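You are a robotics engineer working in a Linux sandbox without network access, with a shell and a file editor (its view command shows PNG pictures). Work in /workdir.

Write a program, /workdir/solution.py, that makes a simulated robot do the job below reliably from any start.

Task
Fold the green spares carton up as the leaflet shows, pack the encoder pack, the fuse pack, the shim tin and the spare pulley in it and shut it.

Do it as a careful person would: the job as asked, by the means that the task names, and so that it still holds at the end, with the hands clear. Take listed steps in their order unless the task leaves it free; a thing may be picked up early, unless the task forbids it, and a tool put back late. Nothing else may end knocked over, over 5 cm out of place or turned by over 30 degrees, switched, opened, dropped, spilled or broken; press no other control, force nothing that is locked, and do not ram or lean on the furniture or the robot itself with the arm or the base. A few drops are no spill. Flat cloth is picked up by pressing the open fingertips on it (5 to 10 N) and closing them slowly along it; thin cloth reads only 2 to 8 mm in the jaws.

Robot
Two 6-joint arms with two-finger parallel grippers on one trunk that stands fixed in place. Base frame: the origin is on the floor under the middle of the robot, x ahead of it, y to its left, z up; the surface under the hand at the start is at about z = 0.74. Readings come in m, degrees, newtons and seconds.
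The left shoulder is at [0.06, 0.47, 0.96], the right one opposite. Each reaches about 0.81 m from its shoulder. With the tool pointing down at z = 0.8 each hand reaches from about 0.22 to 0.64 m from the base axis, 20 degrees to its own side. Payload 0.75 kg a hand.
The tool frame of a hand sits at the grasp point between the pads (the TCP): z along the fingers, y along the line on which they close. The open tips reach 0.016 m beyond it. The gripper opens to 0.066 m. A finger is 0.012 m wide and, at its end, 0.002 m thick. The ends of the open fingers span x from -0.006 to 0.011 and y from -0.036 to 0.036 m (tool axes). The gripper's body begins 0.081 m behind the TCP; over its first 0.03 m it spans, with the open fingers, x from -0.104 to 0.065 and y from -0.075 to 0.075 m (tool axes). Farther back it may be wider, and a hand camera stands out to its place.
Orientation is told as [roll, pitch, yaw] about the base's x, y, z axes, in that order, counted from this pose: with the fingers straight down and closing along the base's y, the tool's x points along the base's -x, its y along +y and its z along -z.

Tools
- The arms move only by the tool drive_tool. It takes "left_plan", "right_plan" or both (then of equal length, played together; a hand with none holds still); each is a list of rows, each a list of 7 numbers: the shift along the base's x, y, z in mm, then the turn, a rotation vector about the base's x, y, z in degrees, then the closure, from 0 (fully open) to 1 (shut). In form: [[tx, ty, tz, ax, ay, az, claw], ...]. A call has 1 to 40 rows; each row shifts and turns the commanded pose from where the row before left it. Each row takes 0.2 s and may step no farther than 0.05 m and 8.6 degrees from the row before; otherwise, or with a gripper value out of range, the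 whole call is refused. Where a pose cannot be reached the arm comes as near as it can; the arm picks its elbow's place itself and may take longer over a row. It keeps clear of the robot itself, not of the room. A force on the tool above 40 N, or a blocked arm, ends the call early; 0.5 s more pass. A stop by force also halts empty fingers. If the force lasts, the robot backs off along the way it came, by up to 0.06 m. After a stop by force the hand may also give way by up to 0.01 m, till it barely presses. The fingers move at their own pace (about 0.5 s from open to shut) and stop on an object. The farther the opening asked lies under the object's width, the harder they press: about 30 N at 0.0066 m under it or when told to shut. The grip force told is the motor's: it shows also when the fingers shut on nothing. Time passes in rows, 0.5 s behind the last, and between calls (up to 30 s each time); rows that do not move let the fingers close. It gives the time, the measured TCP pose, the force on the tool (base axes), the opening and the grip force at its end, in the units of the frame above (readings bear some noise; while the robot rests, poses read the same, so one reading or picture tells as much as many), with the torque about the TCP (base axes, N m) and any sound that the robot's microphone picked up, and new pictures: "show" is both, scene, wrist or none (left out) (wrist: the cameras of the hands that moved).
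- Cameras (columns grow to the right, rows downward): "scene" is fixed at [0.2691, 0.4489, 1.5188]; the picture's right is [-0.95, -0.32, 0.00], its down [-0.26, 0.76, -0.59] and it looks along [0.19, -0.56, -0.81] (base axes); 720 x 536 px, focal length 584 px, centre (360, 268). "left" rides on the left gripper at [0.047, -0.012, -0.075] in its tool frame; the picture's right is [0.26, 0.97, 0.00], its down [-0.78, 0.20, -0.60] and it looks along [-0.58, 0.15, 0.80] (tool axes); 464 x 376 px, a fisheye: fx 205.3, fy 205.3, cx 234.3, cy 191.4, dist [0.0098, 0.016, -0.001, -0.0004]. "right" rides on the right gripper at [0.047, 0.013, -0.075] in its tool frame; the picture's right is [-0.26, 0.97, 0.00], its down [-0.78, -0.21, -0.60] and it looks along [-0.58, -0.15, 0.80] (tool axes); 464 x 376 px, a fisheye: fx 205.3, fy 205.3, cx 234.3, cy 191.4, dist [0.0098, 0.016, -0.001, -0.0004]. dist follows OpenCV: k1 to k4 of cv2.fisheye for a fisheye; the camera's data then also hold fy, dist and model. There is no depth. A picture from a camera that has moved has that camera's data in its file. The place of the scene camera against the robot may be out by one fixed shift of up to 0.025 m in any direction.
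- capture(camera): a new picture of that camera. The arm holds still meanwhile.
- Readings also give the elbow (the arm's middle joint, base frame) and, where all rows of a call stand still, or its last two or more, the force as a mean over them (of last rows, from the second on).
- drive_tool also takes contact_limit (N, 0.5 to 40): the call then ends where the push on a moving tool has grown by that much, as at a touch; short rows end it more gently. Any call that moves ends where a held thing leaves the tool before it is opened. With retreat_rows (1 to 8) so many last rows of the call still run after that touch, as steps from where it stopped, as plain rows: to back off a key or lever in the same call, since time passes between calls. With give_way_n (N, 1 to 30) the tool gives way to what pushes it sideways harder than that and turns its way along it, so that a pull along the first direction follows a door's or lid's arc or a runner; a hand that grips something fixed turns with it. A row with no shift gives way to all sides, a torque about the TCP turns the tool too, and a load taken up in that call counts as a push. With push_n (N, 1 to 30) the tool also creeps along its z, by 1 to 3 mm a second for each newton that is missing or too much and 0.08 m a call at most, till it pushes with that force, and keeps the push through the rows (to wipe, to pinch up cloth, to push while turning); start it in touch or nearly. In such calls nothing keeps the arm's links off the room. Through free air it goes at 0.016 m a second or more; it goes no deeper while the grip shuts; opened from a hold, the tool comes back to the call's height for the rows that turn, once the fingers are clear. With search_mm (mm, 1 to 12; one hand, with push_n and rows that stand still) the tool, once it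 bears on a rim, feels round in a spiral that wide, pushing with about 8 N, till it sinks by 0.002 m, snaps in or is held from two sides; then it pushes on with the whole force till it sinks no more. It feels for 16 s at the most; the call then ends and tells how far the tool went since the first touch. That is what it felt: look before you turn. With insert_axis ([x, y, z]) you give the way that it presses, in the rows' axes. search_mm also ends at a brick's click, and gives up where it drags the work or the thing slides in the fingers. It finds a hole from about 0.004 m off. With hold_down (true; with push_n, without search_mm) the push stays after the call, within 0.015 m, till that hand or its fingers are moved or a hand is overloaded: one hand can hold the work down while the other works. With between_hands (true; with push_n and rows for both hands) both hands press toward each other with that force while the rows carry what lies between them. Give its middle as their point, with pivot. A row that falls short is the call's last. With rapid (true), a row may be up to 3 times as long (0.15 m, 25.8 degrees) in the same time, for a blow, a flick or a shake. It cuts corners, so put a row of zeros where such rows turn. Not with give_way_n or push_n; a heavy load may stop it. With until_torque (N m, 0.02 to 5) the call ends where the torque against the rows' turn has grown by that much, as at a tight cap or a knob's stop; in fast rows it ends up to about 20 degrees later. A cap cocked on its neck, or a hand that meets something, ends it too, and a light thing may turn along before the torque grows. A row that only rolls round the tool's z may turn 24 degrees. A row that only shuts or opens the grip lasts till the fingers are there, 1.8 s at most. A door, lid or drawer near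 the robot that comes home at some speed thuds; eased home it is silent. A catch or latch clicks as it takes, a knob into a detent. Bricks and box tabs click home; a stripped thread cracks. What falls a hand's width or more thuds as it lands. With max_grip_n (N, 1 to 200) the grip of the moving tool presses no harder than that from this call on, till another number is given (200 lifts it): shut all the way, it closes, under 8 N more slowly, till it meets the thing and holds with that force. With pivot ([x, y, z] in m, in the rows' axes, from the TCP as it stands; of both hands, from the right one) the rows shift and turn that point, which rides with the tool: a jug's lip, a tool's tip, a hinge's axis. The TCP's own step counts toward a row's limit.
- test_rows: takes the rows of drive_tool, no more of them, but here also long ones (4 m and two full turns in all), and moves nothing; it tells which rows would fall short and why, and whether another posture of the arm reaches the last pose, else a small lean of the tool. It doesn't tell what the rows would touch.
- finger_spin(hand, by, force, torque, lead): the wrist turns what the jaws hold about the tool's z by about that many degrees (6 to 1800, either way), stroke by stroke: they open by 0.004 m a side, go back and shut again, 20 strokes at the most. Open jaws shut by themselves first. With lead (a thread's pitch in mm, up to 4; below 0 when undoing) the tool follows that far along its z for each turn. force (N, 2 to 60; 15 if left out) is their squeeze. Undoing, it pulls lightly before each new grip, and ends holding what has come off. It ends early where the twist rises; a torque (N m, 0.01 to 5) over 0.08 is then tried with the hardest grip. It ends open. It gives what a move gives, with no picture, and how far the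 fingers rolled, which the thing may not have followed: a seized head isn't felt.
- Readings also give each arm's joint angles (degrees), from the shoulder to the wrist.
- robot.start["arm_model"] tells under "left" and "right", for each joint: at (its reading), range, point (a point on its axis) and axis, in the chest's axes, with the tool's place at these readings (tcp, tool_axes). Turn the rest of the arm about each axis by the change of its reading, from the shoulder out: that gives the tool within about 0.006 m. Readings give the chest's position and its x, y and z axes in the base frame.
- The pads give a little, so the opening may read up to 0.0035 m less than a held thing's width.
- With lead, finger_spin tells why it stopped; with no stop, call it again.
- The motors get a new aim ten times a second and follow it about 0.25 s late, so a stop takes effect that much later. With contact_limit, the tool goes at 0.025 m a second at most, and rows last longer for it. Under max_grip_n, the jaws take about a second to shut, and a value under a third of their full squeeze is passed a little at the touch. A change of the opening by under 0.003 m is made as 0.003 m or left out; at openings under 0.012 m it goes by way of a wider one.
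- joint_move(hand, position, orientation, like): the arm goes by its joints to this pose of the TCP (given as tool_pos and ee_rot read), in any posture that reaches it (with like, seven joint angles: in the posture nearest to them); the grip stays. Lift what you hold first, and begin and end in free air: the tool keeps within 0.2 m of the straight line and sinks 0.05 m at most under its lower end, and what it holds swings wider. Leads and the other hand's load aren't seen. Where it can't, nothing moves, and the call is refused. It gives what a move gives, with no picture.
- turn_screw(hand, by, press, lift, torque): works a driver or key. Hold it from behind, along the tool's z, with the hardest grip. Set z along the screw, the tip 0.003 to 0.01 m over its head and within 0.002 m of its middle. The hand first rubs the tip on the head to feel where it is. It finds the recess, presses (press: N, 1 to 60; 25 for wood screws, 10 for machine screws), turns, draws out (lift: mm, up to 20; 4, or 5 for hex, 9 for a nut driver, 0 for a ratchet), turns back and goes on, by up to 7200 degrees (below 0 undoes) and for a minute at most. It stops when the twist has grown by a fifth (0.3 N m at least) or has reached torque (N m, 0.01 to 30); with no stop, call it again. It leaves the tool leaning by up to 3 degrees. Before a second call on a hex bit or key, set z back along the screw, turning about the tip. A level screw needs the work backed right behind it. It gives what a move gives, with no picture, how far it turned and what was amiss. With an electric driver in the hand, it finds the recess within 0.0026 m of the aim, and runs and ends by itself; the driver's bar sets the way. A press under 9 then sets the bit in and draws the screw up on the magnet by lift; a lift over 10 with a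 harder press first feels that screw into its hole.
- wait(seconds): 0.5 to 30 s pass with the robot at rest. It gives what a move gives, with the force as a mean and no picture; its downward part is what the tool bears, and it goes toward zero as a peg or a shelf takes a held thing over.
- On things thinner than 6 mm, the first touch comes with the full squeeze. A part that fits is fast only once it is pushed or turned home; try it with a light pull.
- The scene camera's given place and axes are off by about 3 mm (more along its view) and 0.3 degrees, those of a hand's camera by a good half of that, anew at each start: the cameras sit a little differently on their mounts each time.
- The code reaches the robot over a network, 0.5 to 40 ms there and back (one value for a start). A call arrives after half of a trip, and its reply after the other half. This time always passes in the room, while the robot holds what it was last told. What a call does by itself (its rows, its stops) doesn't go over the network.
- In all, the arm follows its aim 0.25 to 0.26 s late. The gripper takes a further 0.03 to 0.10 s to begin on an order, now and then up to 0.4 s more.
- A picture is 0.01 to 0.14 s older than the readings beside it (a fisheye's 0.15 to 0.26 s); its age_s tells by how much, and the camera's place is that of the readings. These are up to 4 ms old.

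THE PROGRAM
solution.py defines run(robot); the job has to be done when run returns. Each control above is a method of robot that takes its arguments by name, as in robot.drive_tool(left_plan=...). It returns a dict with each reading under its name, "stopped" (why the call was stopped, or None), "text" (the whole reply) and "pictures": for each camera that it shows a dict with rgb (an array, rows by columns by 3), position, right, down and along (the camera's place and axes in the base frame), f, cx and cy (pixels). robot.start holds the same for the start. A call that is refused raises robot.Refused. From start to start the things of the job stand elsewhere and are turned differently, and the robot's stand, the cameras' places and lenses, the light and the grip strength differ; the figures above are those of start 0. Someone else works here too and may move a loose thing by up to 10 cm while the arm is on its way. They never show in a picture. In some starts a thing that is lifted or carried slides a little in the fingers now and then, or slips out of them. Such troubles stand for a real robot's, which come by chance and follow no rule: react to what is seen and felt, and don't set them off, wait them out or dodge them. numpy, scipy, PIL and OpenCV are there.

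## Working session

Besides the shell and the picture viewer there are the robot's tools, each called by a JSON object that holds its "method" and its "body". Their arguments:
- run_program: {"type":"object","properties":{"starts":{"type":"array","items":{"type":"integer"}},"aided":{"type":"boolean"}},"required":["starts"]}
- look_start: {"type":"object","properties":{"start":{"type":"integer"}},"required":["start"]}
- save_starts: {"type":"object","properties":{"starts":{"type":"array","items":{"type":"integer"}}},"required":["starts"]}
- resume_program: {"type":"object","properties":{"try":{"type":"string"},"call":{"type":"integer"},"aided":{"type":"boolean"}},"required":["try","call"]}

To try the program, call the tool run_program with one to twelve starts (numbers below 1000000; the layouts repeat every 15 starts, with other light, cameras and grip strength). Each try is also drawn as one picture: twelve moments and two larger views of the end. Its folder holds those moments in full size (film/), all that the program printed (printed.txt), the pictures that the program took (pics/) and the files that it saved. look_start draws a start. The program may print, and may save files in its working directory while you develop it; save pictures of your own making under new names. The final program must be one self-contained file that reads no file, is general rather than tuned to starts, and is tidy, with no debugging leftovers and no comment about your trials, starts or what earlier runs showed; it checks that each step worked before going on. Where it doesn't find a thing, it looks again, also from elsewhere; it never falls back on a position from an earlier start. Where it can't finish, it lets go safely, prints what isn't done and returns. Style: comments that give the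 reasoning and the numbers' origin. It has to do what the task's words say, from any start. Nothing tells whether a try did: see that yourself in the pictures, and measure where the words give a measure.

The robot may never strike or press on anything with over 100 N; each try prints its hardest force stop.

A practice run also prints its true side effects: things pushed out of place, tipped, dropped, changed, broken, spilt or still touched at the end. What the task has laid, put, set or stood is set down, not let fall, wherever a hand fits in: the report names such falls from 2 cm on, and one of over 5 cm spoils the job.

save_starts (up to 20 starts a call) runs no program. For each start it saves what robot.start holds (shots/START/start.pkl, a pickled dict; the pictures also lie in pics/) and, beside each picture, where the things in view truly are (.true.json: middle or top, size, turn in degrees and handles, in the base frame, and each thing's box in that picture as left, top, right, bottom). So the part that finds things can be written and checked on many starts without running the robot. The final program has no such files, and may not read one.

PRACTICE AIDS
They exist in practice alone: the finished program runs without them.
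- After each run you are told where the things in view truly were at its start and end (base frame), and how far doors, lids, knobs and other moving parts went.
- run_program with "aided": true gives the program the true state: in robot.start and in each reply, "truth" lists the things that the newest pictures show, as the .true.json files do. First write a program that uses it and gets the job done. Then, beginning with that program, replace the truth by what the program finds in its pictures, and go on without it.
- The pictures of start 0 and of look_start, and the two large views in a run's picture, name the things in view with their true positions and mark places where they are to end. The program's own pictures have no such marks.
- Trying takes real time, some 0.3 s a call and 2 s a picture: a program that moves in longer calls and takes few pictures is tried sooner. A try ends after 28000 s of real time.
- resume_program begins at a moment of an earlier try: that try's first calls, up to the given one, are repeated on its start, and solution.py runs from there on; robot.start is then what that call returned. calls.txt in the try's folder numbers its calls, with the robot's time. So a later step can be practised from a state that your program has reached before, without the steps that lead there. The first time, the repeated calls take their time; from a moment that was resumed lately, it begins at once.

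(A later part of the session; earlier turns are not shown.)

```bash
cd /workdir; cat src/a_model.py src/g_back.py
```

```text
"""Folds the green spares carton up, packs the four spares in it and shuts it.

Units are mm, degrees and newtons. Work on the carton is planned in its own frame: the
origin is on the table under the middle of the base, u points to the lid, v to the left
and z up. Whatever is done on both sides is written for the left and mirrored.

The arms are soft, their readings are some mm off and their force readings are mostly
friction. So a hand looks at the carton before it touches it, from the attitude it will
work in, and forces are set through the joints' stiffness instead of being read.
"""
from collections import namedtuple
from itertools import product

import cv2
import numpy as np
from scipy.spatial.transform import Rotation

TABLE = 740.  # height of the table top, from the task
CARD = 3.     # thickness of the card


class Trouble(Exception):
    """A step has not worked; the text says what was seen or felt."""


# ---------------------------------------------------------------- geometry

def V(*a):
    return np.array(a, float)


def sind(a):
    return np.sin(np.radians(a))


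def cosd(a):
    return np.cos(np.radians(a))


def norm(a):
    return np.linalg.norm(a, axis=-1)


def turn(vector):
    """Rotation matrix of a rotation vector."""
    v = np.radians(np.array(vector, float))
    a = np.sqrt(v @ v)
    if a < 1e-12:
        return np.eye(3)
    x, y, z = v / a
    K = np.array([[0, -z, y], [z, 0, -x], [-y, x, 0]])
    return np.eye(3) + np.sin(a) * K + (1 - np.cos(a)) * K @ K


def rotvec(R):
    return np.degrees(Rotation.from_matrix(R).as_rotvec())


def rx(a):
    return turn((a, 0, 0))


def ry(a):
    return turn((0, a, 0))


def rz(a):
    return turn((0, 0, a))


def lean_and_yaw(R):
    """A rotation as a turn about z followed by a lean; the four numbers blend without wrapping."""
    yaw = np.degrees(np.arctan2(R[1, 0] - R[0, 1], R[0, 0] + R[1, 1]))
    return np.r_[rotvec(R @ rz(-yaw)), yaw]


def wrap(a, period=360):
    return (a + period / 2) % period - period / 2


UP = V(0, 0, 1)


# ---------------------------------------------------------------- the carton

def mirrored(outline):
    return [(u, -v) for u, v in outline][::-1]


def symmetric(half):
    return half + mirrored(half)


# The blank's outline and creases, measured in wrist pictures of it lying flat.
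SIDE = [(-58.2, 91.5), (58.2, 91.5), (58.2, 135.3), (-58.2, 135.3)]
FRONT_EAR = [(-58.2, 94.6), (-58.2, 133.3), (-95, 133.3), (-114.2, 124.3), (-114.2, 94.6)]
BACK_EAR = [(58.2, 94.6), (108.2, 94.6), (108.2, 124.3), (90, 133.3), (58.2, 133.3)]
WING = [(110.5, 87.3), (210.9, 87.3), (197.3, 123.5), (149.5, 123.5), (135, 116.2),
        (122, 107.3), (114, 98.3)]
INNER = [(-152.8, 32), (-156.1, 34), (-156.1, 68), (-152.8, 70), (-152.8, 87.7), (-111.4, 89.3)]

# Every crease is at 0 degrees in the flat blank and at 90 in the shut carton.
Panel = namedtuple('Panel', 'parent hinge axis outline')
PANELS = {
    'base': Panel(None, None, None, symmetric([(-61.5, 91.5), (61.5, 91.5)])),
    'left side': Panel('base', (0, 91.5), (1, 0), SIDE),
    'right side': Panel('base', (0, -91.5), (-1, 0), mirrored(SIDE)),
    'left front ear': Panel('left side', (-58.2, 0), (0, 1), FRONT_EAR),
    'right front ear': Panel('right side', (-58.2, 0), (0, 1), mirrored(FRONT_EAR)),
    'left back ear': Panel('left side', (58.2, 0), (0, -1), BACK_EAR),
    'right back ear': Panel('right side', (58.2, 0), (0, -1), mirrored(BACK_EAR)),
    'front wall': Panel('base', (-61.5, 0), (0, 1), symmetric([(-104.5, 93), (-61.5, 93)])),
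    'wall top': Panel('front wall', (-104.5, 0), (0, 1),
                      symmetric([(-111.4, 89.3), (-104.5, 89.3)])),
    'inner wall': Panel('wall top', (-111.4, 0), (0, 1), symmetric(INNER)),
    'back wall': Panel('base', (61.5, 0), (0, -1), symmetric([(61.5, 91.8), (104.8, 91.8)])),
    'lid': Panel('back wall', (104.8, 0), (0, -1), symmetric([(104.8, 88.7), (218, 88.7)])),
    'left wing': Panel('lid', (0, 87.3), (1, 0), WING),
    'right wing': Panel('lid', (0, -87.3), (-1, 0), mirrored(WING)),
    'tuck': Panel('lid', (218, 0), (0, -1), symmetric([(218, 83.2), (252.8, 72)])),
}
NAMES = list(PANELS)
CREASES = NAMES[1:]


def placed(angles):
    """Rotation and shift that take each panel from the flat blank to its folded place."""
    out = {'base': (np.eye(3), np.zeros(3))}
    for name in CREASES:
        panel = PANELS[name]
        R, t = out[panel.parent]
        hinge = V(*panel.hinge, CARD / 2)
        Q = turn(V(*panel.axis, 0) * angles.get(name, 0))
        out[name] = R @ Q, t + R @ (hinge - Q @ hinge)
    return out


def family(name):
    """Indices of a panel and of all that hang on it."""
    return [NAMES.index(name)] + [i for n in CREASES if PANELS[n].parent == name
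                                  for i in family(n)]


def draw_blank():
    """Map of the flat blank in half millimetres, holding each panel's index."""
    labels = np.full((600, 900), -1, 'i2')
    for i in reversed(range(len(NAMES))):
        mask = np.zeros(labels.shape, 'u1')
        corners = (np.array(PANELS[NAMES[i]].outline) + [180, 150]) * 32
        cv2.fillPoly(mask, [np.round(corners).astype('i4')], 1, shift=4)
        labels[mask > 0] = i
    return labels


LABELS = draw_blank()


def panel_at(uv):
    k = np.round((uv + [180, 150]) * 2).clip(0, [899, 599]).astype(int)
    return LABELS[k[..., 1], k[..., 0]]


def panel_edges():
    """Points every 3 mm round each panel: their places, their outward normals, their panels
    and the crease they lie on (0 for a cut edge)."""
    found = []
    for i, name in enumerate(NAMES):
        a = np.array(PANELS[name].outline, float)
        b = np.roll(a, -1, 0)
        sense = np.sign(np.sum(a[:, 0] * b[:, 1] - a[:, 1] * b[:, 0]))
        for A, B in zip(a, b):
            along = (B - A) / norm(B - A)
            out = V(along[1], -along[0]) * sense
            for s in np.arange(2.5, norm(B - A) - 2, 3):
                beyond = panel_at(A + along * s + 0.9 * out)
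                found.append((*(A + along * s), *out, 0, i, 0 if beyond < 0 else max(i, beyond)))
    for v in np.r_[35:68:3, -35:-68:-3]:  # the two slots in the base
        found += [(-57.7, v, 1, 0, 0, 0, 0), (-53, v, -1, 0, 0, 0, 0)]
    found = np.array(found)
    return found[:, :2], found[:, 2:5], *found[:, 5:].T.astype(int)


def dense(outline):
    """An outline in short pieces, for a fisheye bends long ones."""
    corners = np.c_[outline, np.zeros(len(outline))]
    return np.vstack([np.linspace(a, b, int(norm(b - a) / 8) + 1, endpoint=False)
                      for a, b in zip(corners, np.roll(corners, -1, 0))])


EDGE_AT, EDGE_OUT, EDGE_PANEL, EDGE_CREASE = panel_edges()
OUTLINES = [dense(panel.outline) for panel in PANELS.values()]


class Carton:
    """Where the carton stands (x, y, yaw) and how far each crease is folded."""

    def __init__(self, pose, angles=None):
        self.pose = np.array(pose, float)
        self.angles = dict(angles or dict.fromkeys(CREASES, 0.))

    def copy(self):
        return Carton(self.pose, self.angles)

    def panels(self):
        """All panels' rotations and shifts in the base frame."""
        R, t = (np.array(a) for a in zip(*placed(self.angles).values()))
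        Q = rz(self.pose[2])
        return Q @ R, t @ Q.T + V(*self.pose[:2], TABLE)


# ---------------------------------------------------------------- folding: back and lid

FLAPS = dict.fromkeys(('left wing', 'right wing', 'tuck'), 100)
UNDER = rx(-48)  # the most that the open hand can lean with its lower finger on the table
TURNED_IN = rz(22) @ UNDER  # reaches farther, and stays clear of the trays
OVERLOOK = To((85, 45, 110), rx(-10), OPEN)  # shows the lid's flaps against the table


def fold_back_ear(bot):
    """It has to stay nearly square, or the rising back wall jams under it."""
    R = rx(-15)
    hold(bot, -2, -35, width=24)
    bot.near.tip = BETWEEN

    def push(angle, force=0, back=0, up=0):
        at, on = touch('left back ear', {'left side': 90, 'left back ear': angle}, 94, 116, R, (1, -1))
        return To(at - back * on + up * UP, R, 0, force * on)

    sweep_ear(bot, bot.mine('back ear'), push, 159)
    check_fold(bot, bot.mine('back ear'), 92, 86)


def grip_front(bot, v, z, lean):
    """The far hand pinches the locked front wall."""
    arm, R = bot.far, rx(lean) @ rz(90)
    arm.tip = BETWEEN
    tip = V(-58, v, z)
    bot.approach(arm, [To(tip + R[:, 2] * 85, R, 36), To(tip + R[:, 2] * 50)])
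    bot.glide(far=[To(tip + R[:, 2] * (54 - z))], within=2)
    bot.move(far=[To(tip), To(width=0)], step=12, rest=4, max_grip_n=200)
    if not 4 < arm.opening < 14:
        raise Trouble('the front wall is not in the fingers')
    bot.holder = Holder(arm, 4, 12)


def carry(bot, x, y):
    """Moves the carton by its front wall."""
    arm, pose = bot.far, V(x, y, 0)
    old, new = arm.frame, Frame(pose, bot.side)
    Q, here, R = old.axes.T @ new.axes, arm.at, arm.as_true(*arm.goal)[1]
    there = old.axes.T @ (new.origin - old.origin) + Q @ here
    bot.move(far=[To(here + 4 * UP), To(there + 4 * UP, Q @ R), To(there, force=-4 * UP)], step=12, rest=2)
    pose[:2] += (old.axes @ (arm.at - there))[:2]
    bot.carton.pose, bot.holder = pose, Holder(arm, 4, 12)
    bot.use(bot.side, on_carton=True)


def lift_lid(bot, push, top):
    """Bends the back wall's crease, which has the longer lever, and lets it down again."""
    start = bot.carton.angles['back wall']
    bot.move([push(a, 1) for a in np.arange(start + 5, top - 5, 8)], step=12)
    bot.servo([push(top, 1)], again=1)
    bot.wait(DWELL)
    bot.move([push(a, 0) for a in np.arange(top - 6, 0.5 * top, -6)], step=12)


def float_lid(bot):
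    """Leaves the lid off the table, so that a finger gets under its flaps."""
    near, far, under = bot.near, bot.far, V(243, 60, 4)
    near.tip, here, R = LOWER, far.at, far.as_true(*far.goal)[1]
    bot.move(far=[To(width=20)], rest=1)  # in the fingers it stands askew
    bot.approach(near, [To(under + (-30, 55, 90), TURNED_IN, OPEN), To(under + (-10, 45, 22))])
    here = far.at
    bot.glide([To(under + (-10, 42, 6))], within=2)
    bot.move(far=[To(here, width=0), To(), To(), To(here + 20 * UP, ry(-5) @ R)], step=10, rest=1)
    bot.move([To(under + (-8, 30, 1)), To(under)], step=10)
    bot.move(far=[To(here, R, force=-6 * UP)], step=10, rest=1)
    bot.holder = Holder(far, 6, 12)

    def push(angle, force):
        at, on = touch('tuck', {'back wall': angle}, *under[:2], TURNED_IN)
        return To(at, force=1.5 * force * on)

    lift_lid(bot, push, 48)
    bot.move([push(a, 0) for a in (18, 12, 6)] + [To((246, 60, 3))], step=12)
    let_go(bot)
    check_fold(bot, 'back wall', 12, 4)


def pin_lid(bot, u, v, force, width):
    """The far hand takes the floating lid down along its arc and holds it on the table."""
    arm = bot.far
    arm.tip = BETWEEN

    def on_lid(angle, up=0):
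        R, t = placed({'back wall': angle})['lid']
        return To(R @ V(u + width / 2, v, CARD) + t + (-width / 2, 0, up), PRESS, width)

    start = bot.carton.angles['back wall']
    bot.approach(arm, [on_lid(start, 70), on_lid(start, 25)], moved=False)
    bot.move(far=[on_lid(a) for a in np.linspace(start, 7, 3)], step=10)
    press_down(bot, (u, v, CARD), force)


def unpin_lid(bot):
    bot.holder, here = None, bot.far.at
    bot.move(far=[To(here), To(here + (-1, 0, 15)), To(here + (-6, 0, 45))], step=6)
    bot.glide(far=[To(here + (-20, -20, 110)), To((60, -150, 130), width=OPEN)])


def fold_flap(bot, flap, stance, force):
    """Folds a flap right over on to the lid. It then keeps about 100 degrees, and goes inside
    the walls by itself when the lid is shut."""
    name = bot.mine('wing') if 'wing' in flap else flap

    def push(angle, share=1):
        u, v, R = stance(angle)
        at, on = touch(flap, {flap: angle}, u, v, R)
        return To(V(*at[:2], max(at[2], 2)), R, OPEN, share * force * on)

    bot.move([push(a) for a in (15, 30, 45, 60)], step=10)
    bot.servo([push(a) for a in (80, 100, 120, 140, 160, 172)], again=1)
    bot.wait(DWELL)
    bot.move([push(a, 0) for a in range(160, 84, -15)], step=10)
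    bot.glide([To(push(85).at + (0, 15, 40)), To(push(85).at + (-10, 30, 80))], step=20)
    unpin_lid(bot)
    bot.glide([OVERLOOK])
    check_fold(bot, name, 100, 85)


def fold_tuck(bot):
    def stance(angle):
        """At first it is the finger's shaft that lifts, so the tip stays at the tuck's very end."""
        return np.interp(angle, (30, 90), (250, 245)), 63, rz(np.interp(angle, (30, 100), (22, 6))) @ UNDER

    bot.glide([To((250, 63, 3))], within=2)
    pin_lid(bot, 148, 5, 20, 50)
    fold_flap(bot, 'tuck', stance, 8)


def fold_wing(bot):
    arm, R = bot.near, rz(20) @ SLANT  # turned in, the hand stays clear of the trays
    arm.tip = LOWER
    bot.approach(arm, [To((150, 155, 85), R, OPEN), To((152, 150, 22))])
    bot.glide([To((154, 140, 6))], within=2)
    bot.move([To((157, 130, 3)), To((162, 112, 3))], step=8)
    pin_lid(bot, 140, -15, 14, 50)
    fold_flap(bot, 'left wing', lambda angle: (162, 114, R), 5)


def behind_lid(angle, force=0, back=0, v=50):
    """The shut fingers behind the lid's end; `angle` is the sum of its two creases."""
    R = ry(np.interp(angle, (30, 60), (3, 10))) @ rx(np.interp(angle, (40, 90), (-40, -28)))
    angles = dict(FLAPS, **{'back wall': min(angle, 90), 'lid': max(angle - 90, 0)})
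    at, on = touch('lid', angles, np.interp(angle, (35, 65, 140, 170), (206, 196, 196, 190)), v, R, (1, -1))
    return To(at - back * on, R, 0, force * on)


def get_behind_lid(bot):
    arm = bot.near
    arm.tip = BETWEEN

    def start(up, width=0):
        to = behind_lid(bot.carton.angles['back wall'])
        return To(to.at + (12, 0, 0) + up * to.R[:, 2], to.R, width)

    bot.glide([To((*arm.at[:2], max(arm.at[2], start(70).at[2])))])
    bot.approach(arm, [start(70, OPEN), start(50, OPEN)], unsure={'back wall': (10, 70)})
    bot.move([start(40), start(0)], step=12)


def raise_back_wall(bot):
    """The open hand lifts the lid by its edge till the shut one can push it from behind."""
    arm = bot.near
    grip_front(bot, 0, 15, 12)
    arm.tip = LOWER

    def push(angle, force):
        R = ry(-angle / 2) @ UNDER  # keeps the upper finger off the wing
        at, on = touch('lid', dict(FLAPS, **{'back wall': angle}), 140, 73, R)
        return To(V(*at[:2], max(at[2], 3)), R, OPEN, 3.5 * force * on)

    if bot.carton.angles['back wall'] < 27:
        bot.approach(arm, [To((140, 125, 85), UNDER, OPEN), To((140, 115, 22))])
        bot.glide([To((140, 105, 5))], within=2)
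        bot.move([To((140, 80, 3))], step=8)
        lift_lid(bot, push, 70)
        bot.glide([To(push(30, 0).at + (0, 35, 5)), To(push(30, 0).at + (0, 60, 60))], step=20)
        bot.carton.angles['back wall'] = 32
    get_behind_lid(bot)
    lift_lid(bot, lambda angle, force: behind_lid(angle, 2.5 * force), 97)
    bot.glide([To(arm.at + behind_lid(50).R[:, 2] * 55)], step=20)
    check_fold(bot, 'back wall', 50, 40)
```

```bash
cd /workdir; cat src/d_arm.py src/z_debug.py
```

```text
# ---------------------------------------------------------------- the arms

DOWN = np.diag([-1., 1, -1])  # the tool's axes with the fingers down, closing along y
OPEN = 66.
BETWEEN, LOWER = V(3, 0, 16), V(3, OPEN / 2, 16)  # between the fingertips; the near one, open
# Links and ranges as in robot.start['arm_model'], whose third joint never moves.
UPPER_ARM, FOREARM, HAND = V(60, 0, 300), 300., 200.
LOWEST, HIGHEST = V(-172, -101, 16, -172, -102, -172), V(172, 68, 175, 172, 123, 172)
# Measured by pressing on the table (N m/rad) and by reversing each joint (degrees).
STIFFNESS = V(67, 270, 210, 40, 110, 10)
SLACK = V(0.12, 0.68, 0.44, 0.11, 0.19, 0.12)


def forward(shoulder, q):
    upper = rz(q[0]) @ ry(q[1])
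    lower = upper @ ry(q[2])
    R = lower @ rz(q[3]) @ ry(q[4]) @ rz(q[5])
    return shoulder + upper @ UPPER_ARM + FOREARM * lower[:, 2] + HAND * R[:, 2], R


def inverse(shoulder, p, R, near):
    """Joint angles for a pose, the nearest to `near`. Out of reach, the elbow is straight."""
    wrist = p - HAND * R[:, 2] - shoulder
    upper, kink = norm(UPPER_ARM), np.arctan2(UPPER_ARM[0], UPPER_ARM[2])
    bend = np.arccos(np.clip((wrist @ wrist - upper ** 2 - FOREARM ** 2) / (2 * upper * FOREARM), -1, 1))
    pitch = (np.arctan2(norm(wrist[:2]), wrist[2]) - kink
             - np.arctan2(FOREARM * np.sin(bend), upper + FOREARM * np.cos(bend)))
    arm = np.degrees([np.arctan2(wrist[1], wrist[0]), pitch, bend + kink])
    M = (rz(arm[0]) @ ry(arm[1] + arm[2])).T @ R
    q = np.r_[arm, np.degrees([np.arctan2(M[1, 2], M[0, 2]), np.arccos(np.clip(M[2, 2], -1, 1)),
                               np.arctan2(M[2, 1], -M[2, 0])])]
    flipped = q * [1, 1, 1, 1, -1, 1] + [0, 0, 0, 180, 0, 180]
    return near + min((wrap(q - near), wrap(flipped - near)), key=lambda d: abs(d).sum())


def in_range(q):
    return bool(np.all((q > LOWEST) & (q < HIGHEST)))


class To:
    """A point on a hand's way: where its tip is, how it is turned from fingers-down, how wide
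    it is open (None: as before) and the force it exerts there."""

    def __init__(self, at=None, R=None, width=None, force=(0, 0, 0)):
        self.at, self.R, self.width, self.force = at, R, width, V(*force)


class Frame:
    """Upright axes on the table, mirrored left to right if side is -1."""

    def __init__(self, pose=(0, 0, 0), side=1):
        self.origin, self.mirror = V(*pose[:2], TABLE), np.diag([1., side, 1])
        self.axes = rz(pose[2]) @ self.mirror


def jacobian(shoulder, q, tip):
    """What a degree of each joint does to a point of the tool (mm, base axes) and to the
    tool's attitude (degrees, its own axes)."""
    p, R = forward(shoulder, q)
    moved = [forward(shoulder, q + d) for d in np.eye(6) * 0.01]
    return np.stack([np.r_[P - p + (Q - R) @ tip, np.degrees((R.T @ Q)[[2, 0, 1], [1, 2, 0]])]
                     for P, Q in moved], 1) / 0.01


class Lag:
    """How far an arm stops short of its aim, learnt by a Kalman filter as it moves. Each joint
    lags by its slack (friction) in the sense it last moved in, by its sag under gravity and by
    some 0.2 degrees that hold only near a posture. The last six figures are the shift and turn
    from the aim as counted here to the robot's own, which is never told."""

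    def __init__(self):
        self.sense = np.zeros(6)
        self.x = np.r_[SLACK, 0, -1.4, np.zeros(16)]
        self.P = np.diag(np.r_[0.2 * SLACK, 0.1, 0.7, 0.5, 0.1, 0.3, 0.1, [0.2] * 6, np.zeros(6)] ** 2)

    def lose_aim(self, shoulder, q):
        """At the start and after a stop, the robot's aim is what keeps the arm where it is."""
        self.sense[:], self.x[18:] = 0, 0
        self.x[18:21] = self.aim(shoulder, q, 0)[0] - forward(shoulder, q)[0]
        self.P[18:], self.P[:, 18:] = 0, 0
        self.P[18:, 18:] = np.diag([4, 4, 6, 1, 1, 0.5]) ** 2

    def follow(self, change):
        self.sense = np.clip(self.sense + change / 0.1, -1, 1)
        keep = np.ones(24)
        keep[12:18] = np.exp(-norm(change) / 30)
        self.x *= keep
        self.P = self.P * np.outer(keep, keep) + np.diag(1 - keep ** 2) * 0.2 ** 2

    def terms(self, q):
        forearm = sind(q[1] + q[2])
        levers = 1, (sind(q[1] + 11) + forearm) / 1.4, forearm, 1, 1, 1
        return np.c_[np.diag(self.sense), np.diag(levers), np.eye(6)]

    def aim(self, shoulder, q, load):
        p, R = forward(shoulder, q + self.terms(q) @ self.x[:18] + load)
        return p - self.x[18:21], R @ turn(-self.x[21:])

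    def learn(self, shoulder, q, aim):
        aimed = inverse(shoulder, aim[0] + self.x[18:21], aim[1] @ turn(self.x[21:]), q)
        k = abs(self.sense) == 1
        miss = (aimed - q - self.terms(q) @ self.x[:18])[k].clip(-3, 3)
        H = np.c_[self.terms(q), -np.linalg.inv(jacobian(shoulder, q, np.zeros(3)))][k]
        noise = V(0.1, 0.15, 0.15, 0.3, 0.15, 0.3)[k]
        gain = self.P @ H.T @ np.linalg.inv(H @ self.P @ H.T + np.diag(noise ** 2))
        self.x += gain @ miss
        self.P -= gain @ H @ self.P


class Arm:
    """Turns a way for the fingertip into rows that allow for friction, load and sag."""

    def __init__(self, name, side, reading):
        self.name, self.side, self.shoulder = name, side, V(60, 470 * side, 960)
        self.frame, self.tip, self.lag, self.load = Frame(), BETWEEN, Lag(), None
        self.mount, self.fixes, self.fix, self.hold_fix = np.zeros(3), [], np.zeros(6), None
        self.q = V(-55 * side, 20, 75, 0, 85, -55 * side)
        self.read(reading)
        self.width = self.opening
        self.restart()

    def read(self, reading):
        angles = reading[self.name + '_ee_rot']
        self.pose = (np.array(reading[self.name + '_tool_pos']) * 1000,
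                     Rotation.from_euler('xyz', angles, degrees=True).as_matrix() @ DOWN)
        self.opening = reading[self.name + '_width'] * 1000

    def restart(self):
        self.aim = self.goal = self.pose
        self.q, self.force = self.joints(self.pose), np.zeros(3)
        self.lag.lose_aim(self.shoulder, self.q)

    def settle(self):
        """Makes where the hand is its goal. No joint has to move then, so none lags."""
        self.goal, self.q, self.lag.sense[:] = self.pose, self.joints(self.pose), 0

    def joints(self, pose):
        return inverse(self.shoulder, *pose, self.q)

    def as_read(self, at, R):
        """The reading at which the tip truly is at `at` and the tool truly turned by R."""
        f = self.frame
        R = f.axes @ R @ f.mirror @ DOWN
        return f.origin + f.axes @ at - R @ f.mirror @ self.tip - self.fix[:3], turn(-self.fix[3:]) @ R

    def as_true(self, p, R):
        f, R = self.frame, turn(self.fix[3:]) @ R
        return f.axes.T @ (p + self.fix[:3] + R @ f.mirror @ self.tip - f.origin), f.axes.T @ R @ DOWN @ f.mirror

    @property
    def at(self):
        return self.as_true(*self.pose)[0]

    def levers(self):
        """Metres that the tip moves, in the frame's axes, for a radian of each joint."""
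        J = jacobian(self.shoulder, self.q, self.frame.mirror @ self.tip)
        return self.frame.axes.T @ np.degrees(J[:3]) / 1000

    def spring(self):
        """The tip's stiffness in N/mm."""
        J = self.levers()
        return np.linalg.inv(J / STIFFNESS @ J.T) / 1000

    def path(self, way, step, swing):
        (p, R), width, force = self.as_true(*self.goal), self.width, self.force
        path = []
        for to in way:
            P = p if to.at is None else V(*to.at)
            a = lean_and_yaw(R)
            by = 0 * a if to.R is None else lean_and_yaw(to.R) - a
            width = width if to.width is None else to.width
            n = int(max(norm(P - p) / step, norm(by) / swing, norm(to.force - force) / 5) + 0.999) or 1
            path += [(p + (P - p) * s, turn((a + by * s)[:3]) @ rz((a + by * s)[3]), width,
                      force + (to.force - force) * s) for s in np.arange(1, n + 1) / n]
            p, R, _, force = path[-1]
        return path

    def check(self, path):
        q = self.q
        for at, R, _, _ in path:
            before, q = q, inverse(self.shoulder, *self.as_read(at, R), q)
            if np.any((q < np.minimum(LOWEST, before - 0.5)) | (q > np.maximum(HIGHEST, before + 0.5))):
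                raise Trouble(f'the {self.name} arm cannot reach')

    def row(self, at, R, width, force):
        """The row that takes the hand on to one point of a path."""
        self.goal, self.width, self.force = self.as_read(at, R), width, force
        q = self.joints(self.goal)
        self.lag.follow(q - self.q)
        self.q = q
        p, R = self.lag.aim(self.shoulder, q, np.degrees(force @ self.levers() / STIFFNESS))
        shift, by = p - self.aim[0], rotvec(R @ self.aim[1].T)
        share = 1 / max(1, norm(shift) / 49, norm(by) / 8.5)  # the limits of a row
        self.aim = self.aim[0] + share * shift, turn(share * by) @ self.aim[1]
        return [float(x) for x in (*(share * shift), *(share * by), np.clip(1 - width / OPEN, 0, 1))]

    def learn(self):
        """To be called at rest in free air."""
        self.q = self.joints(self.pose)
        self.lag.learn(self.shoulder, self.q, self.aim)


class Stopped(Trouble):
    """The robot has ended a move early."""


class Bot:
    """The robot and what is known of the table. `near` is the arm on the side that the frame
    calls left and does the work; `far` mostly holds the carton."""

    def __init__(self, robot):
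        self.robot = robot
        self.arms = Arm('left', 1, robot.start), Arm('right', -1, robot.start)
        self.table, self.carton, self.holder, self.place = Table(), None, None, None
        self.use(1)

    def use(self, side, on_carton=False):
        self.side, self.on_carton = side, on_carton
        self.near, self.far = self.arms[::side]
        for arm in self.arms:
            arm.frame = Frame(self.carton.pose if on_carton else (0, 0, 0), side)

    def mine(self, name):
        """The full name of the near arm's 'side', 'wing', ..."""
        return f'{self.near.name} {name}'

    def note(self, reading):
        for arm in self.arms:
            arm.read(reading)
        if reading['stopped']:
            for arm in self.arms:
                arm.restart()
            raise Stopped(reading['stopped'])
        return reading['text']

    def wait(self, seconds):
        return self.note(self.robot.wait(seconds=seconds))

    def move(self, near=(), far=(), step=25, swing=6, rest=0, **options):
        """Plays ways for one or both hands, then `rest` rows of standing still."""
        paths = {arm: arm.path(way, step, swing) for arm, way in ((self.near, near), (self.far, far)) if way}
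        rows, text = max(map(len, paths.values())) + rest, ''
        for arm, path in paths.items():
            arm.check(path)
            path += [path[-1]] * (rows - len(path))
        for i in range(0, rows, 40):
            plans = {arm.name + '_plan': [arm.row(*point) for point in path[i:i + 40]]
                     for arm, path in paths.items()}
            text += self.note(self.robot.drive_tool(**plans, **options))
        return text

    def glide(self, near=(), far=(), within=None, step=40):
        """A move through free air, corrected till the tips are `within` mm of their goals."""
        for _ in range(3):
            self.move(near, far, step=step, swing=7.5, rest=2)
            for arm, way in ((self.near, near), (self.far, far)):
                if way:
                    arm.learn()
            near, far = ([To()] if way and within and norm(arm.at - arm.as_true(*arm.goal)[0]) > within else ()
                         for arm, way in ((self.near, near), (self.far, far)))
            if not near and not far:
                return

    def way(self, arm, way):
        """`way` as the argument that move and glide take for that arm."""
        return {'near' if arm is self.near else 'far': way}

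    def view(self, arm):
        """A picture from a hand at rest. Its fix is expected near the mean of the last ones:
        it changes by some 3 mm and a degree with the posture."""
        picture = self.robot.capture(camera=arm.name)['pictures'][arm.name]
        tcp, R = arm.pose
        if arm.fixes:
            fix = np.mean(arm.fixes[-6:], 0) * [0.8, 0.8, 1, 1, 1, 0.9]  # or it drifts with the carton's pose
            return View(picture, tcp, R @ arm.mount, fix, (4, 4, 3, 2, 2, 1.5))
        return View(picture, tcp, R @ arm.mount, arm.fix, (7, 7, 5, 3, 3, 3))

    def look(self, arm, moved=True, unsure=()):
        """Finds the carton from where a hand is, and with it that hand's fix. `moved` tells that
        it may have been touched since it was last seen. Returns the view."""
        view = self.view(arm)
        if arm.load:
            view.hide(arm.pose[0] + np.array(list(product((-30, 34), (-22, 22), (0, 24)))) @ arm.pose[1].T + view.fix[:3])
        found = locate(self.carton, view, (6, 6, 3) if moved else (1, 1, 0.5), unsure)
        if found is None:
            shifted = self.carton.copy()
            search(shifted, [view], (108, 108, 30))
            found = locate(shifted, view, (20, 20, 6), unsure)
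        if found is None:
            raise Trouble('the carton does not look as expected')
        self.carton, arm.fix = found, view.fix
        arm.fixes.append(view.fix)
        if self.holder:
            self.holder.anchor = self.holder.arm.pose[0]
        self.use(self.side, self.on_carton)
        return view

    def approach(self, arm, way, moved=True, unsure=()):
        """Goes along a way that ends near the carton and looks; again if that was not there."""
        for _ in range(3):
            self.glide(**self.way(arm, way))
            goal = arm.as_true(*arm.goal)[0]
            view = self.look(arm, moved, unsure)
            if norm(arm.as_true(*arm.goal)[0] - goal) < 20:
                return view
            way, moved = way[-1:], True
        raise Trouble('the carton is not where it was seen')

    def servo(self, way, extra=(0, 0, 0), axes=(1, 1, 1), again=0, **options):
        """Takes the near hand through points in touch with the card. After each, `extra` force
        is added for what it still falls short along the given axes (the waist yields 5 mm to a
        newton), and the holder is braced against the push. Returns that force."""
        extra = V(*extra) * axes
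        for to in way + way[-1:] * again:
            force, at, far = to.force + extra, to.at, ()
            if self.holder:
                at, far = at + self.holder.drift(), [To(force=self.holder.force(force))]
            for last in (False, False, True):
                self.near.q = self.near.joints(self.near.pose)  # friction acts against the way still to go
                try:
                    self.move([To(at, to.R, to.width, force)], far, **options)
                    break
                except Stopped as stop:  # card that slides between the fingers counts as lost
                    if last or 'left the tool' not in str(stop):
                        raise
            extra = np.clip(extra + 0.6 * self.near.spring() @ ((at - self.near.at) * axes) * axes, -9, 9)
            if self.holder:
                self.holder.brace()
        return extra


class Holder:
    """A hand that holds the carton where it has got hold of it."""

    def __init__(self, arm, press, grip):
        """It presses down with one force and can bear the other sideways."""
        self.arm, self.press, self.grip = arm, -press * UP, grip
        self.anchor, self.extra = arm.pose[0], np.zeros(3)

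    def force(self, push):
        """The table's friction takes about half of a push on the carton."""
        along = self.extra - 0.5 * push * [1, 1, 0]
        return self.press + along / max(1, norm(along) / self.grip)

    def drift(self):
        """How far the carton has been pushed along with the hand."""
        return self.arm.frame.axes.T @ (self.arm.pose[0] - self.anchor) * [1, 1, 0]

    def brace(self):
        self.extra[:2] = np.clip(self.extra - 0.5 * self.arm.spring() @ self.drift(), -8, 8)[:2]


# ================================================================ DEV ONLY
import pickle, glob, time, traceback
from scipy.spatial import cKDTree
np.set_printoptions(precision=1, suppress=True, linewidth=250)
OUT, PICS, TRUTH, NEW, CALLS = [], [], {}, set(), [0]
def log(*a): OUT.append(' '.join(str(x) for x in a))
def fmt(a): return '(' + ','.join(f'{x:.0f}' for x in a) + ')'
def fm1(a): return '(' + ','.join(f'{x:.1f}' for x in a) + ')'
def short(n): return ''.join(w[0] for w in n.split())
TN = {'ls':'left side','rs':'right side','lfe':'left front ear','rfe':'right front ear','lbe':'left back ear','rbe':'right back ear','fw':'front wall','wt':'wall top','iw':'inner wall','bw':'back wall','l':'lid','llw':'left wing','rlw':'right wing','lf':'tuck'}
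def true_carton():
    t = TRUTH.get('c')
    if not t: return None
    c = Carton((t['centre'][0]*1000, t['centre'][1]*1000, t['yaw']+90))
    for n, v in TRUTH.items():
        if n.startswith('c ') and 'moves' in v: c.angles[TN.get(short(n[2:]), 'tuck')] = v['now']
    return c
class Spy:
    def __init__(s, r): s.r = r; s.start = r.start; s.Refused = r.Refused; s.last = r.start; s.take(r.start)
    def take(s, r):
        if 'left_tool_pos' in r: s.last = r
        if r.get('pictures'): NEW.clear()
        for t in r.get('truth') or []:
            n = t['name'].replace('green spares carton', 'c'); TRUTH[n] = t; NEW.add(n)
        return r
    def __getattr__(s, n):
        def call(**k):
            CALLS[0] += 1; return s.take(getattr(s.r, n)(**k))
        return call
def box(x, y, z, d=8): return np.stack(np.meshgrid(*[np.linspace(a, b, int((b-a)/d)+2) for a, b in (x, y, z)]), -1).reshape(-1, 3)
BODY = np.vstack([box((-15,25),(-75,75),(-105,-78),12), box((-105,-60),(-22,22),(-140,-90),14), box((-60,-15),(-15,15),(-135,-105),14), box((35,66),(-28,28),(-105,-72),12), box((-30,35),(-36,36),(-215,-105),18)])
def hand_points(w):
    return np.vstack([[(x, g*(w/2+y), 16-d) for d in np.arange(0,80,6) for x in np.linspace(-1.5-.305*d, 8.2+.206*d, 3) for y in (.07*d, 2+min(.412*d,30)) for g in (1,-1)], BODY])
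_y, _x = np.nonzero(LABELS[::8, ::8] >= 0); CI = LABELS[::8, ::8][_y, _x]; CP = np.c_[_x*4.-180, _y*4.-150, np.full(len(_x), 1.5)]
def caller():
    st = [f for f in traceback.extract_stack()[:-1] if f.name not in ('move','glide','_move','_glide','caller','servo','_view','view','look','_look','steer','approach','check_fold','transfer','_servo')]
    return f'{st[-1].name}:{st[-1].lineno}'
_m, _v = Bot.move, Bot.view
def _move(s, near=(), far=(), step=25, swing=6, rest=0, **o):
    P = {a: a.path(w, step, swing) for a, w in ((s.near, near), (s.far, far)) if w}; worst = {}; n = max(map(len, P.values()))
    if s.carton: Rc, tc = s.carton.panels(); tree = cKDTree(np.einsum('nij,nj->ni', Rc[CI], CP) + tc[CI])
    for k in sorted(set(list(range(0, n, 2)) + [n-1])):
        W = []
        for a in s.arms:
            if a in P: pt = P[a][min(k, len(P[a])-1)]; (p, R), w = a.as_read(*pt[:2]), pt[2]
            else: (p, R), w = a.pose, a.width
            G = hand_points(w); X = p + a.fix[:3] + G @ (turn(a.fix[3:]) @ R).T; W.append(X); b = G[:, 2] < -66
            if a in P:
                d = {'table': X[b, 2].min()-748, 'platform': np.maximum(X[:, 0]-175, X[:, 2]-832).min()}
                if s.carton: d['carton'] = tree.query(X[b], distance_upper_bound=15)[0].min()
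                for m, x in d.items(): worst[a.name[0]+'-'+m] = min(worst.get(a.name[0]+'-'+m, 99), x)
        worst['hands'] = min(worst.get('hands', 99), cKDTree(W[0]).query(W[1], distance_upper_bound=20)[0].min()-5)
    bad = {m: round(x) for m, x in worst.items() if x < 8}; text = ''
    try: text = _m(s, near, far, step, swing, rest, **o); return text
    except Stopped as e: text = 'STOP ' + str(e); raise
    finally:
        r = s.robot.last; t = f"[{r['t']:.0f}] {caller()}"
        for a in P: t += f" {a.name[0].upper()}{fmt(a.at)} e{fm1(a.at-a.as_true(*a.goal)[0])} f{fmt(a.force)} F{fmt(a.frame.axes.T@np.array(r[a.name+'_force']))} w{a.opening:.0f}/{r[a.name+'_gripper_force']:.0f}"
        ex = [l.replace('approached as far as the arm can','')[:170] for l in text.split('\n') if l and not l.startswith(('t:','left_','right_','chest','left joints allow','right joints allow','stops so'))]
        log(t, *ex, f'!!NEAR {bad}' if bad else '')
def _view(s, arm):
    v = _v(s, arm)
    PICS.append(dict(tag=caller(), cam=arm.name, pic=v.picture, tcp=v.tcp, R=arm.pose[1], mount=v.mount, guess=v.guess, width=arm.opening, carton=s.carton and (s.carton.pose.copy(), dict(s.carton.angles)), truth=[TRUTH[n] for n in NEW if n in TRUTH], view=v))
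    return v
Bot.move, Bot.view = _move, _view
def state(tag, est=None):
    c = true_carton()
    if c is None or 'c' not in NEW: log('   >>', tag, est and fmt(est.pose), est and ' '.join(f'{short(n)}={a:.0f}' for n, a in est.angles.items() if abs(a) > 1)); return
    log('   >>', tag, 'true', fmt(c.pose), 'est', est and fm1(est.pose-c.pose), f"tilt {TRUTH['c']['tilt']}" if TRUTH['c']['tilt'] else '',
        ' '.join(f'{k}={c.angles[n]:.0f}' + (f'~{est.angles[n]:.0f}' if est and abs(est.angles[n]-c.angles[n]) > 3.5 else '') for k, n in TN.items() if (abs(c.angles[n]) > 2.5 and not (c.angles['inner wall'] > 80 and abs(c.angles[n] - 90) < 3 and k in 'ls rs lfe rfe fw wt iw'.split())) or (est and abs(est.angles[n] - c.angles[n]) > 3.5)))
def snap(bot, cam='near', tag=''):
    name = {'near': bot.near.name, 'far': bot.far.name}.get(cam, cam); r = bot.robot.capture(camera=name)
    PICS.append(dict(tag=tag or caller(), cam=name, pic=r['pictures'][name], truth=r.get('truth'))); state(f'#{len(PICS)-1} {tag}')
def mark(bot, name):
    bot.wait(0.5); st = {k: v for k, v in bot.__dict__.items() if k not in ('robot', 'arms', 'near', 'far')}
    arms = [{k: v for k, v in a.__dict__.items() if k != 'frame'} for a in bot.arms]; c = st.pop('carton'); st['table'] = st['table'].__dict__
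    st['holder'] = bot.holder and {k: v for k, v in bot.holder.__dict__.items() if k != 'arm'}
    for d in arms: d['lag'] = d['lag'].__dict__
    pickle.dump((st, arms, c and (c.pose, c.angles), TRUTH, CALLS[0]), open(f'mark_{name}.pkl', 'wb')); log('MARK', name, 'call', CALLS[0], 't', bot.robot.last['t'])
def load(bot, run, name):
    st, arms, c, T, CALLS[0] = pickle.load(open(glob.glob(f'/workdir/runs/{run}' + '*' * (run[-1] != '/'))[0] + f'/mark_{name}.pkl', 'rb'))
    bot.table.__dict__.update(st.pop('table')); h = st.pop('holder')
    for a, d in zip(bot.arms, arms): a.lag.__dict__.update(d.pop('lag'))
    bot.__dict__.update(st); bot.carton = c and Carton(*c); TRUTH.update(T)
    for a, d in zip(bot.arms, arms): a.__dict__.update(d)
    bot.use(bot.side, bot.on_carton)
    if h: bot.holder = Holder(bot.far, 1, 6); bot.holder.__dict__.update(h)
def run(robot):
    t0, c0 = time.time(), time.process_time(); bot = Bot(Spy(robot))
    try: main(bot)
    except Trouble as e: log('FAIL', e, traceback.extract_tb(e.__traceback__)[-1].lineno)
    except Exception: log('CRASH', traceback.format_exc())
    finally:
        log(f"END t={bot.robot.last['t']:.0f} calls={CALLS[0]} pics={len(PICS)} real={time.time()-t0:.0f} cpu={time.process_time()-c0:.0f} from {time.strftime('%H:%M:%S', time.gmtime(t0))}")
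        for p in PICS:
            v = p.pop('view', None); p['fix'] = v and v.fix
        pickle.dump(PICS, open('log.pkl', 'wb')); open('out.txt', 'w').write('\n'.join(OUT) + '\n')
_l = Bot.look
def _look(s, arm, moved=True, unsure=()):
    try: return _l(s, arm, moved, unsure)
    finally:
        v = PICS[-1]['view']; PICS[-1]['args'] = (moved, unsure); c = true_carton(); rel = ''
        if c is not None and 'c' in NEW:
            PICS[-1]['true'] = (c.pose.copy(), dict(c.angles))
        state(f"#{len(PICS)-1} {caller()} {arm.name[0]} m{getattr(v,'match',0):.2f} fix{fm1(v.fix)}", s.carton)
Bot.look = _look
def steps(bot, todo):
    for name, f in todo: f(); mark(bot, name)

SNAP = set()
_s = Bot.servo
def _servo(s, way, extra=(0, 0, 0), axes=(1, 1, 1), again=0, **o):
    who = caller().split(':')[0]
    if who not in SNAP: return _s(s, way, extra, axes, again, **o)
    for to in way + way[-1:] * again: extra = _s(s, [to], extra, axes, 0, **o); snap(s, 'near', fmt(extra))
    return extra
Bot.servo = _servo
def resume(bot, todo):
    t = bot.robot.start['t']
    if t > 1:
        import re
        for f in sorted(glob.glob('/workdir/runs/*/out.txt'))[::-1]:
            m = [n for n, T in re.findall(r'MARK (\S+) call \d+ t (\S+)', open(f).read()) if abs(float(T) - t) < .06]
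            if m and norm(pickle.load(open(f[:-7] + f'mark_{m[0]}.pkl', 'rb'))[1][0]['pose'][0] - bot.arms[0].pose[0]) < 1: break
        else: raise Exception('no mark')
        load(bot, f.split('/')[-2] + '/', m[0]); log('FROM', f, m[0]); todo = todo[[n for n, _ in todo].index(m[0]) + 1:]
    steps(bot, todo)
def begin(bot):
    survey(bot,ITEMS); bot.place=choose_place(bot.table); log('place',bot.place,bot.table.edge(),{k[:3]:fmt(v) for k,v in bot.table.items.items()}); state('survey',bot.carton)
    for n in ITEMS:
        if in_the_way(bot,n): lay_aside(bot,n,pick_up(bot,n)); log('aside',n,fmt(bot.table.items[n]))

_w = Bot.wait
def _wait(s, t):
    r = _w(s, t)
    if t > 6 and 'dwell' in SNAP: snap(s, 'near', 'dwell')
    return r
Bot.wait = _wait
```

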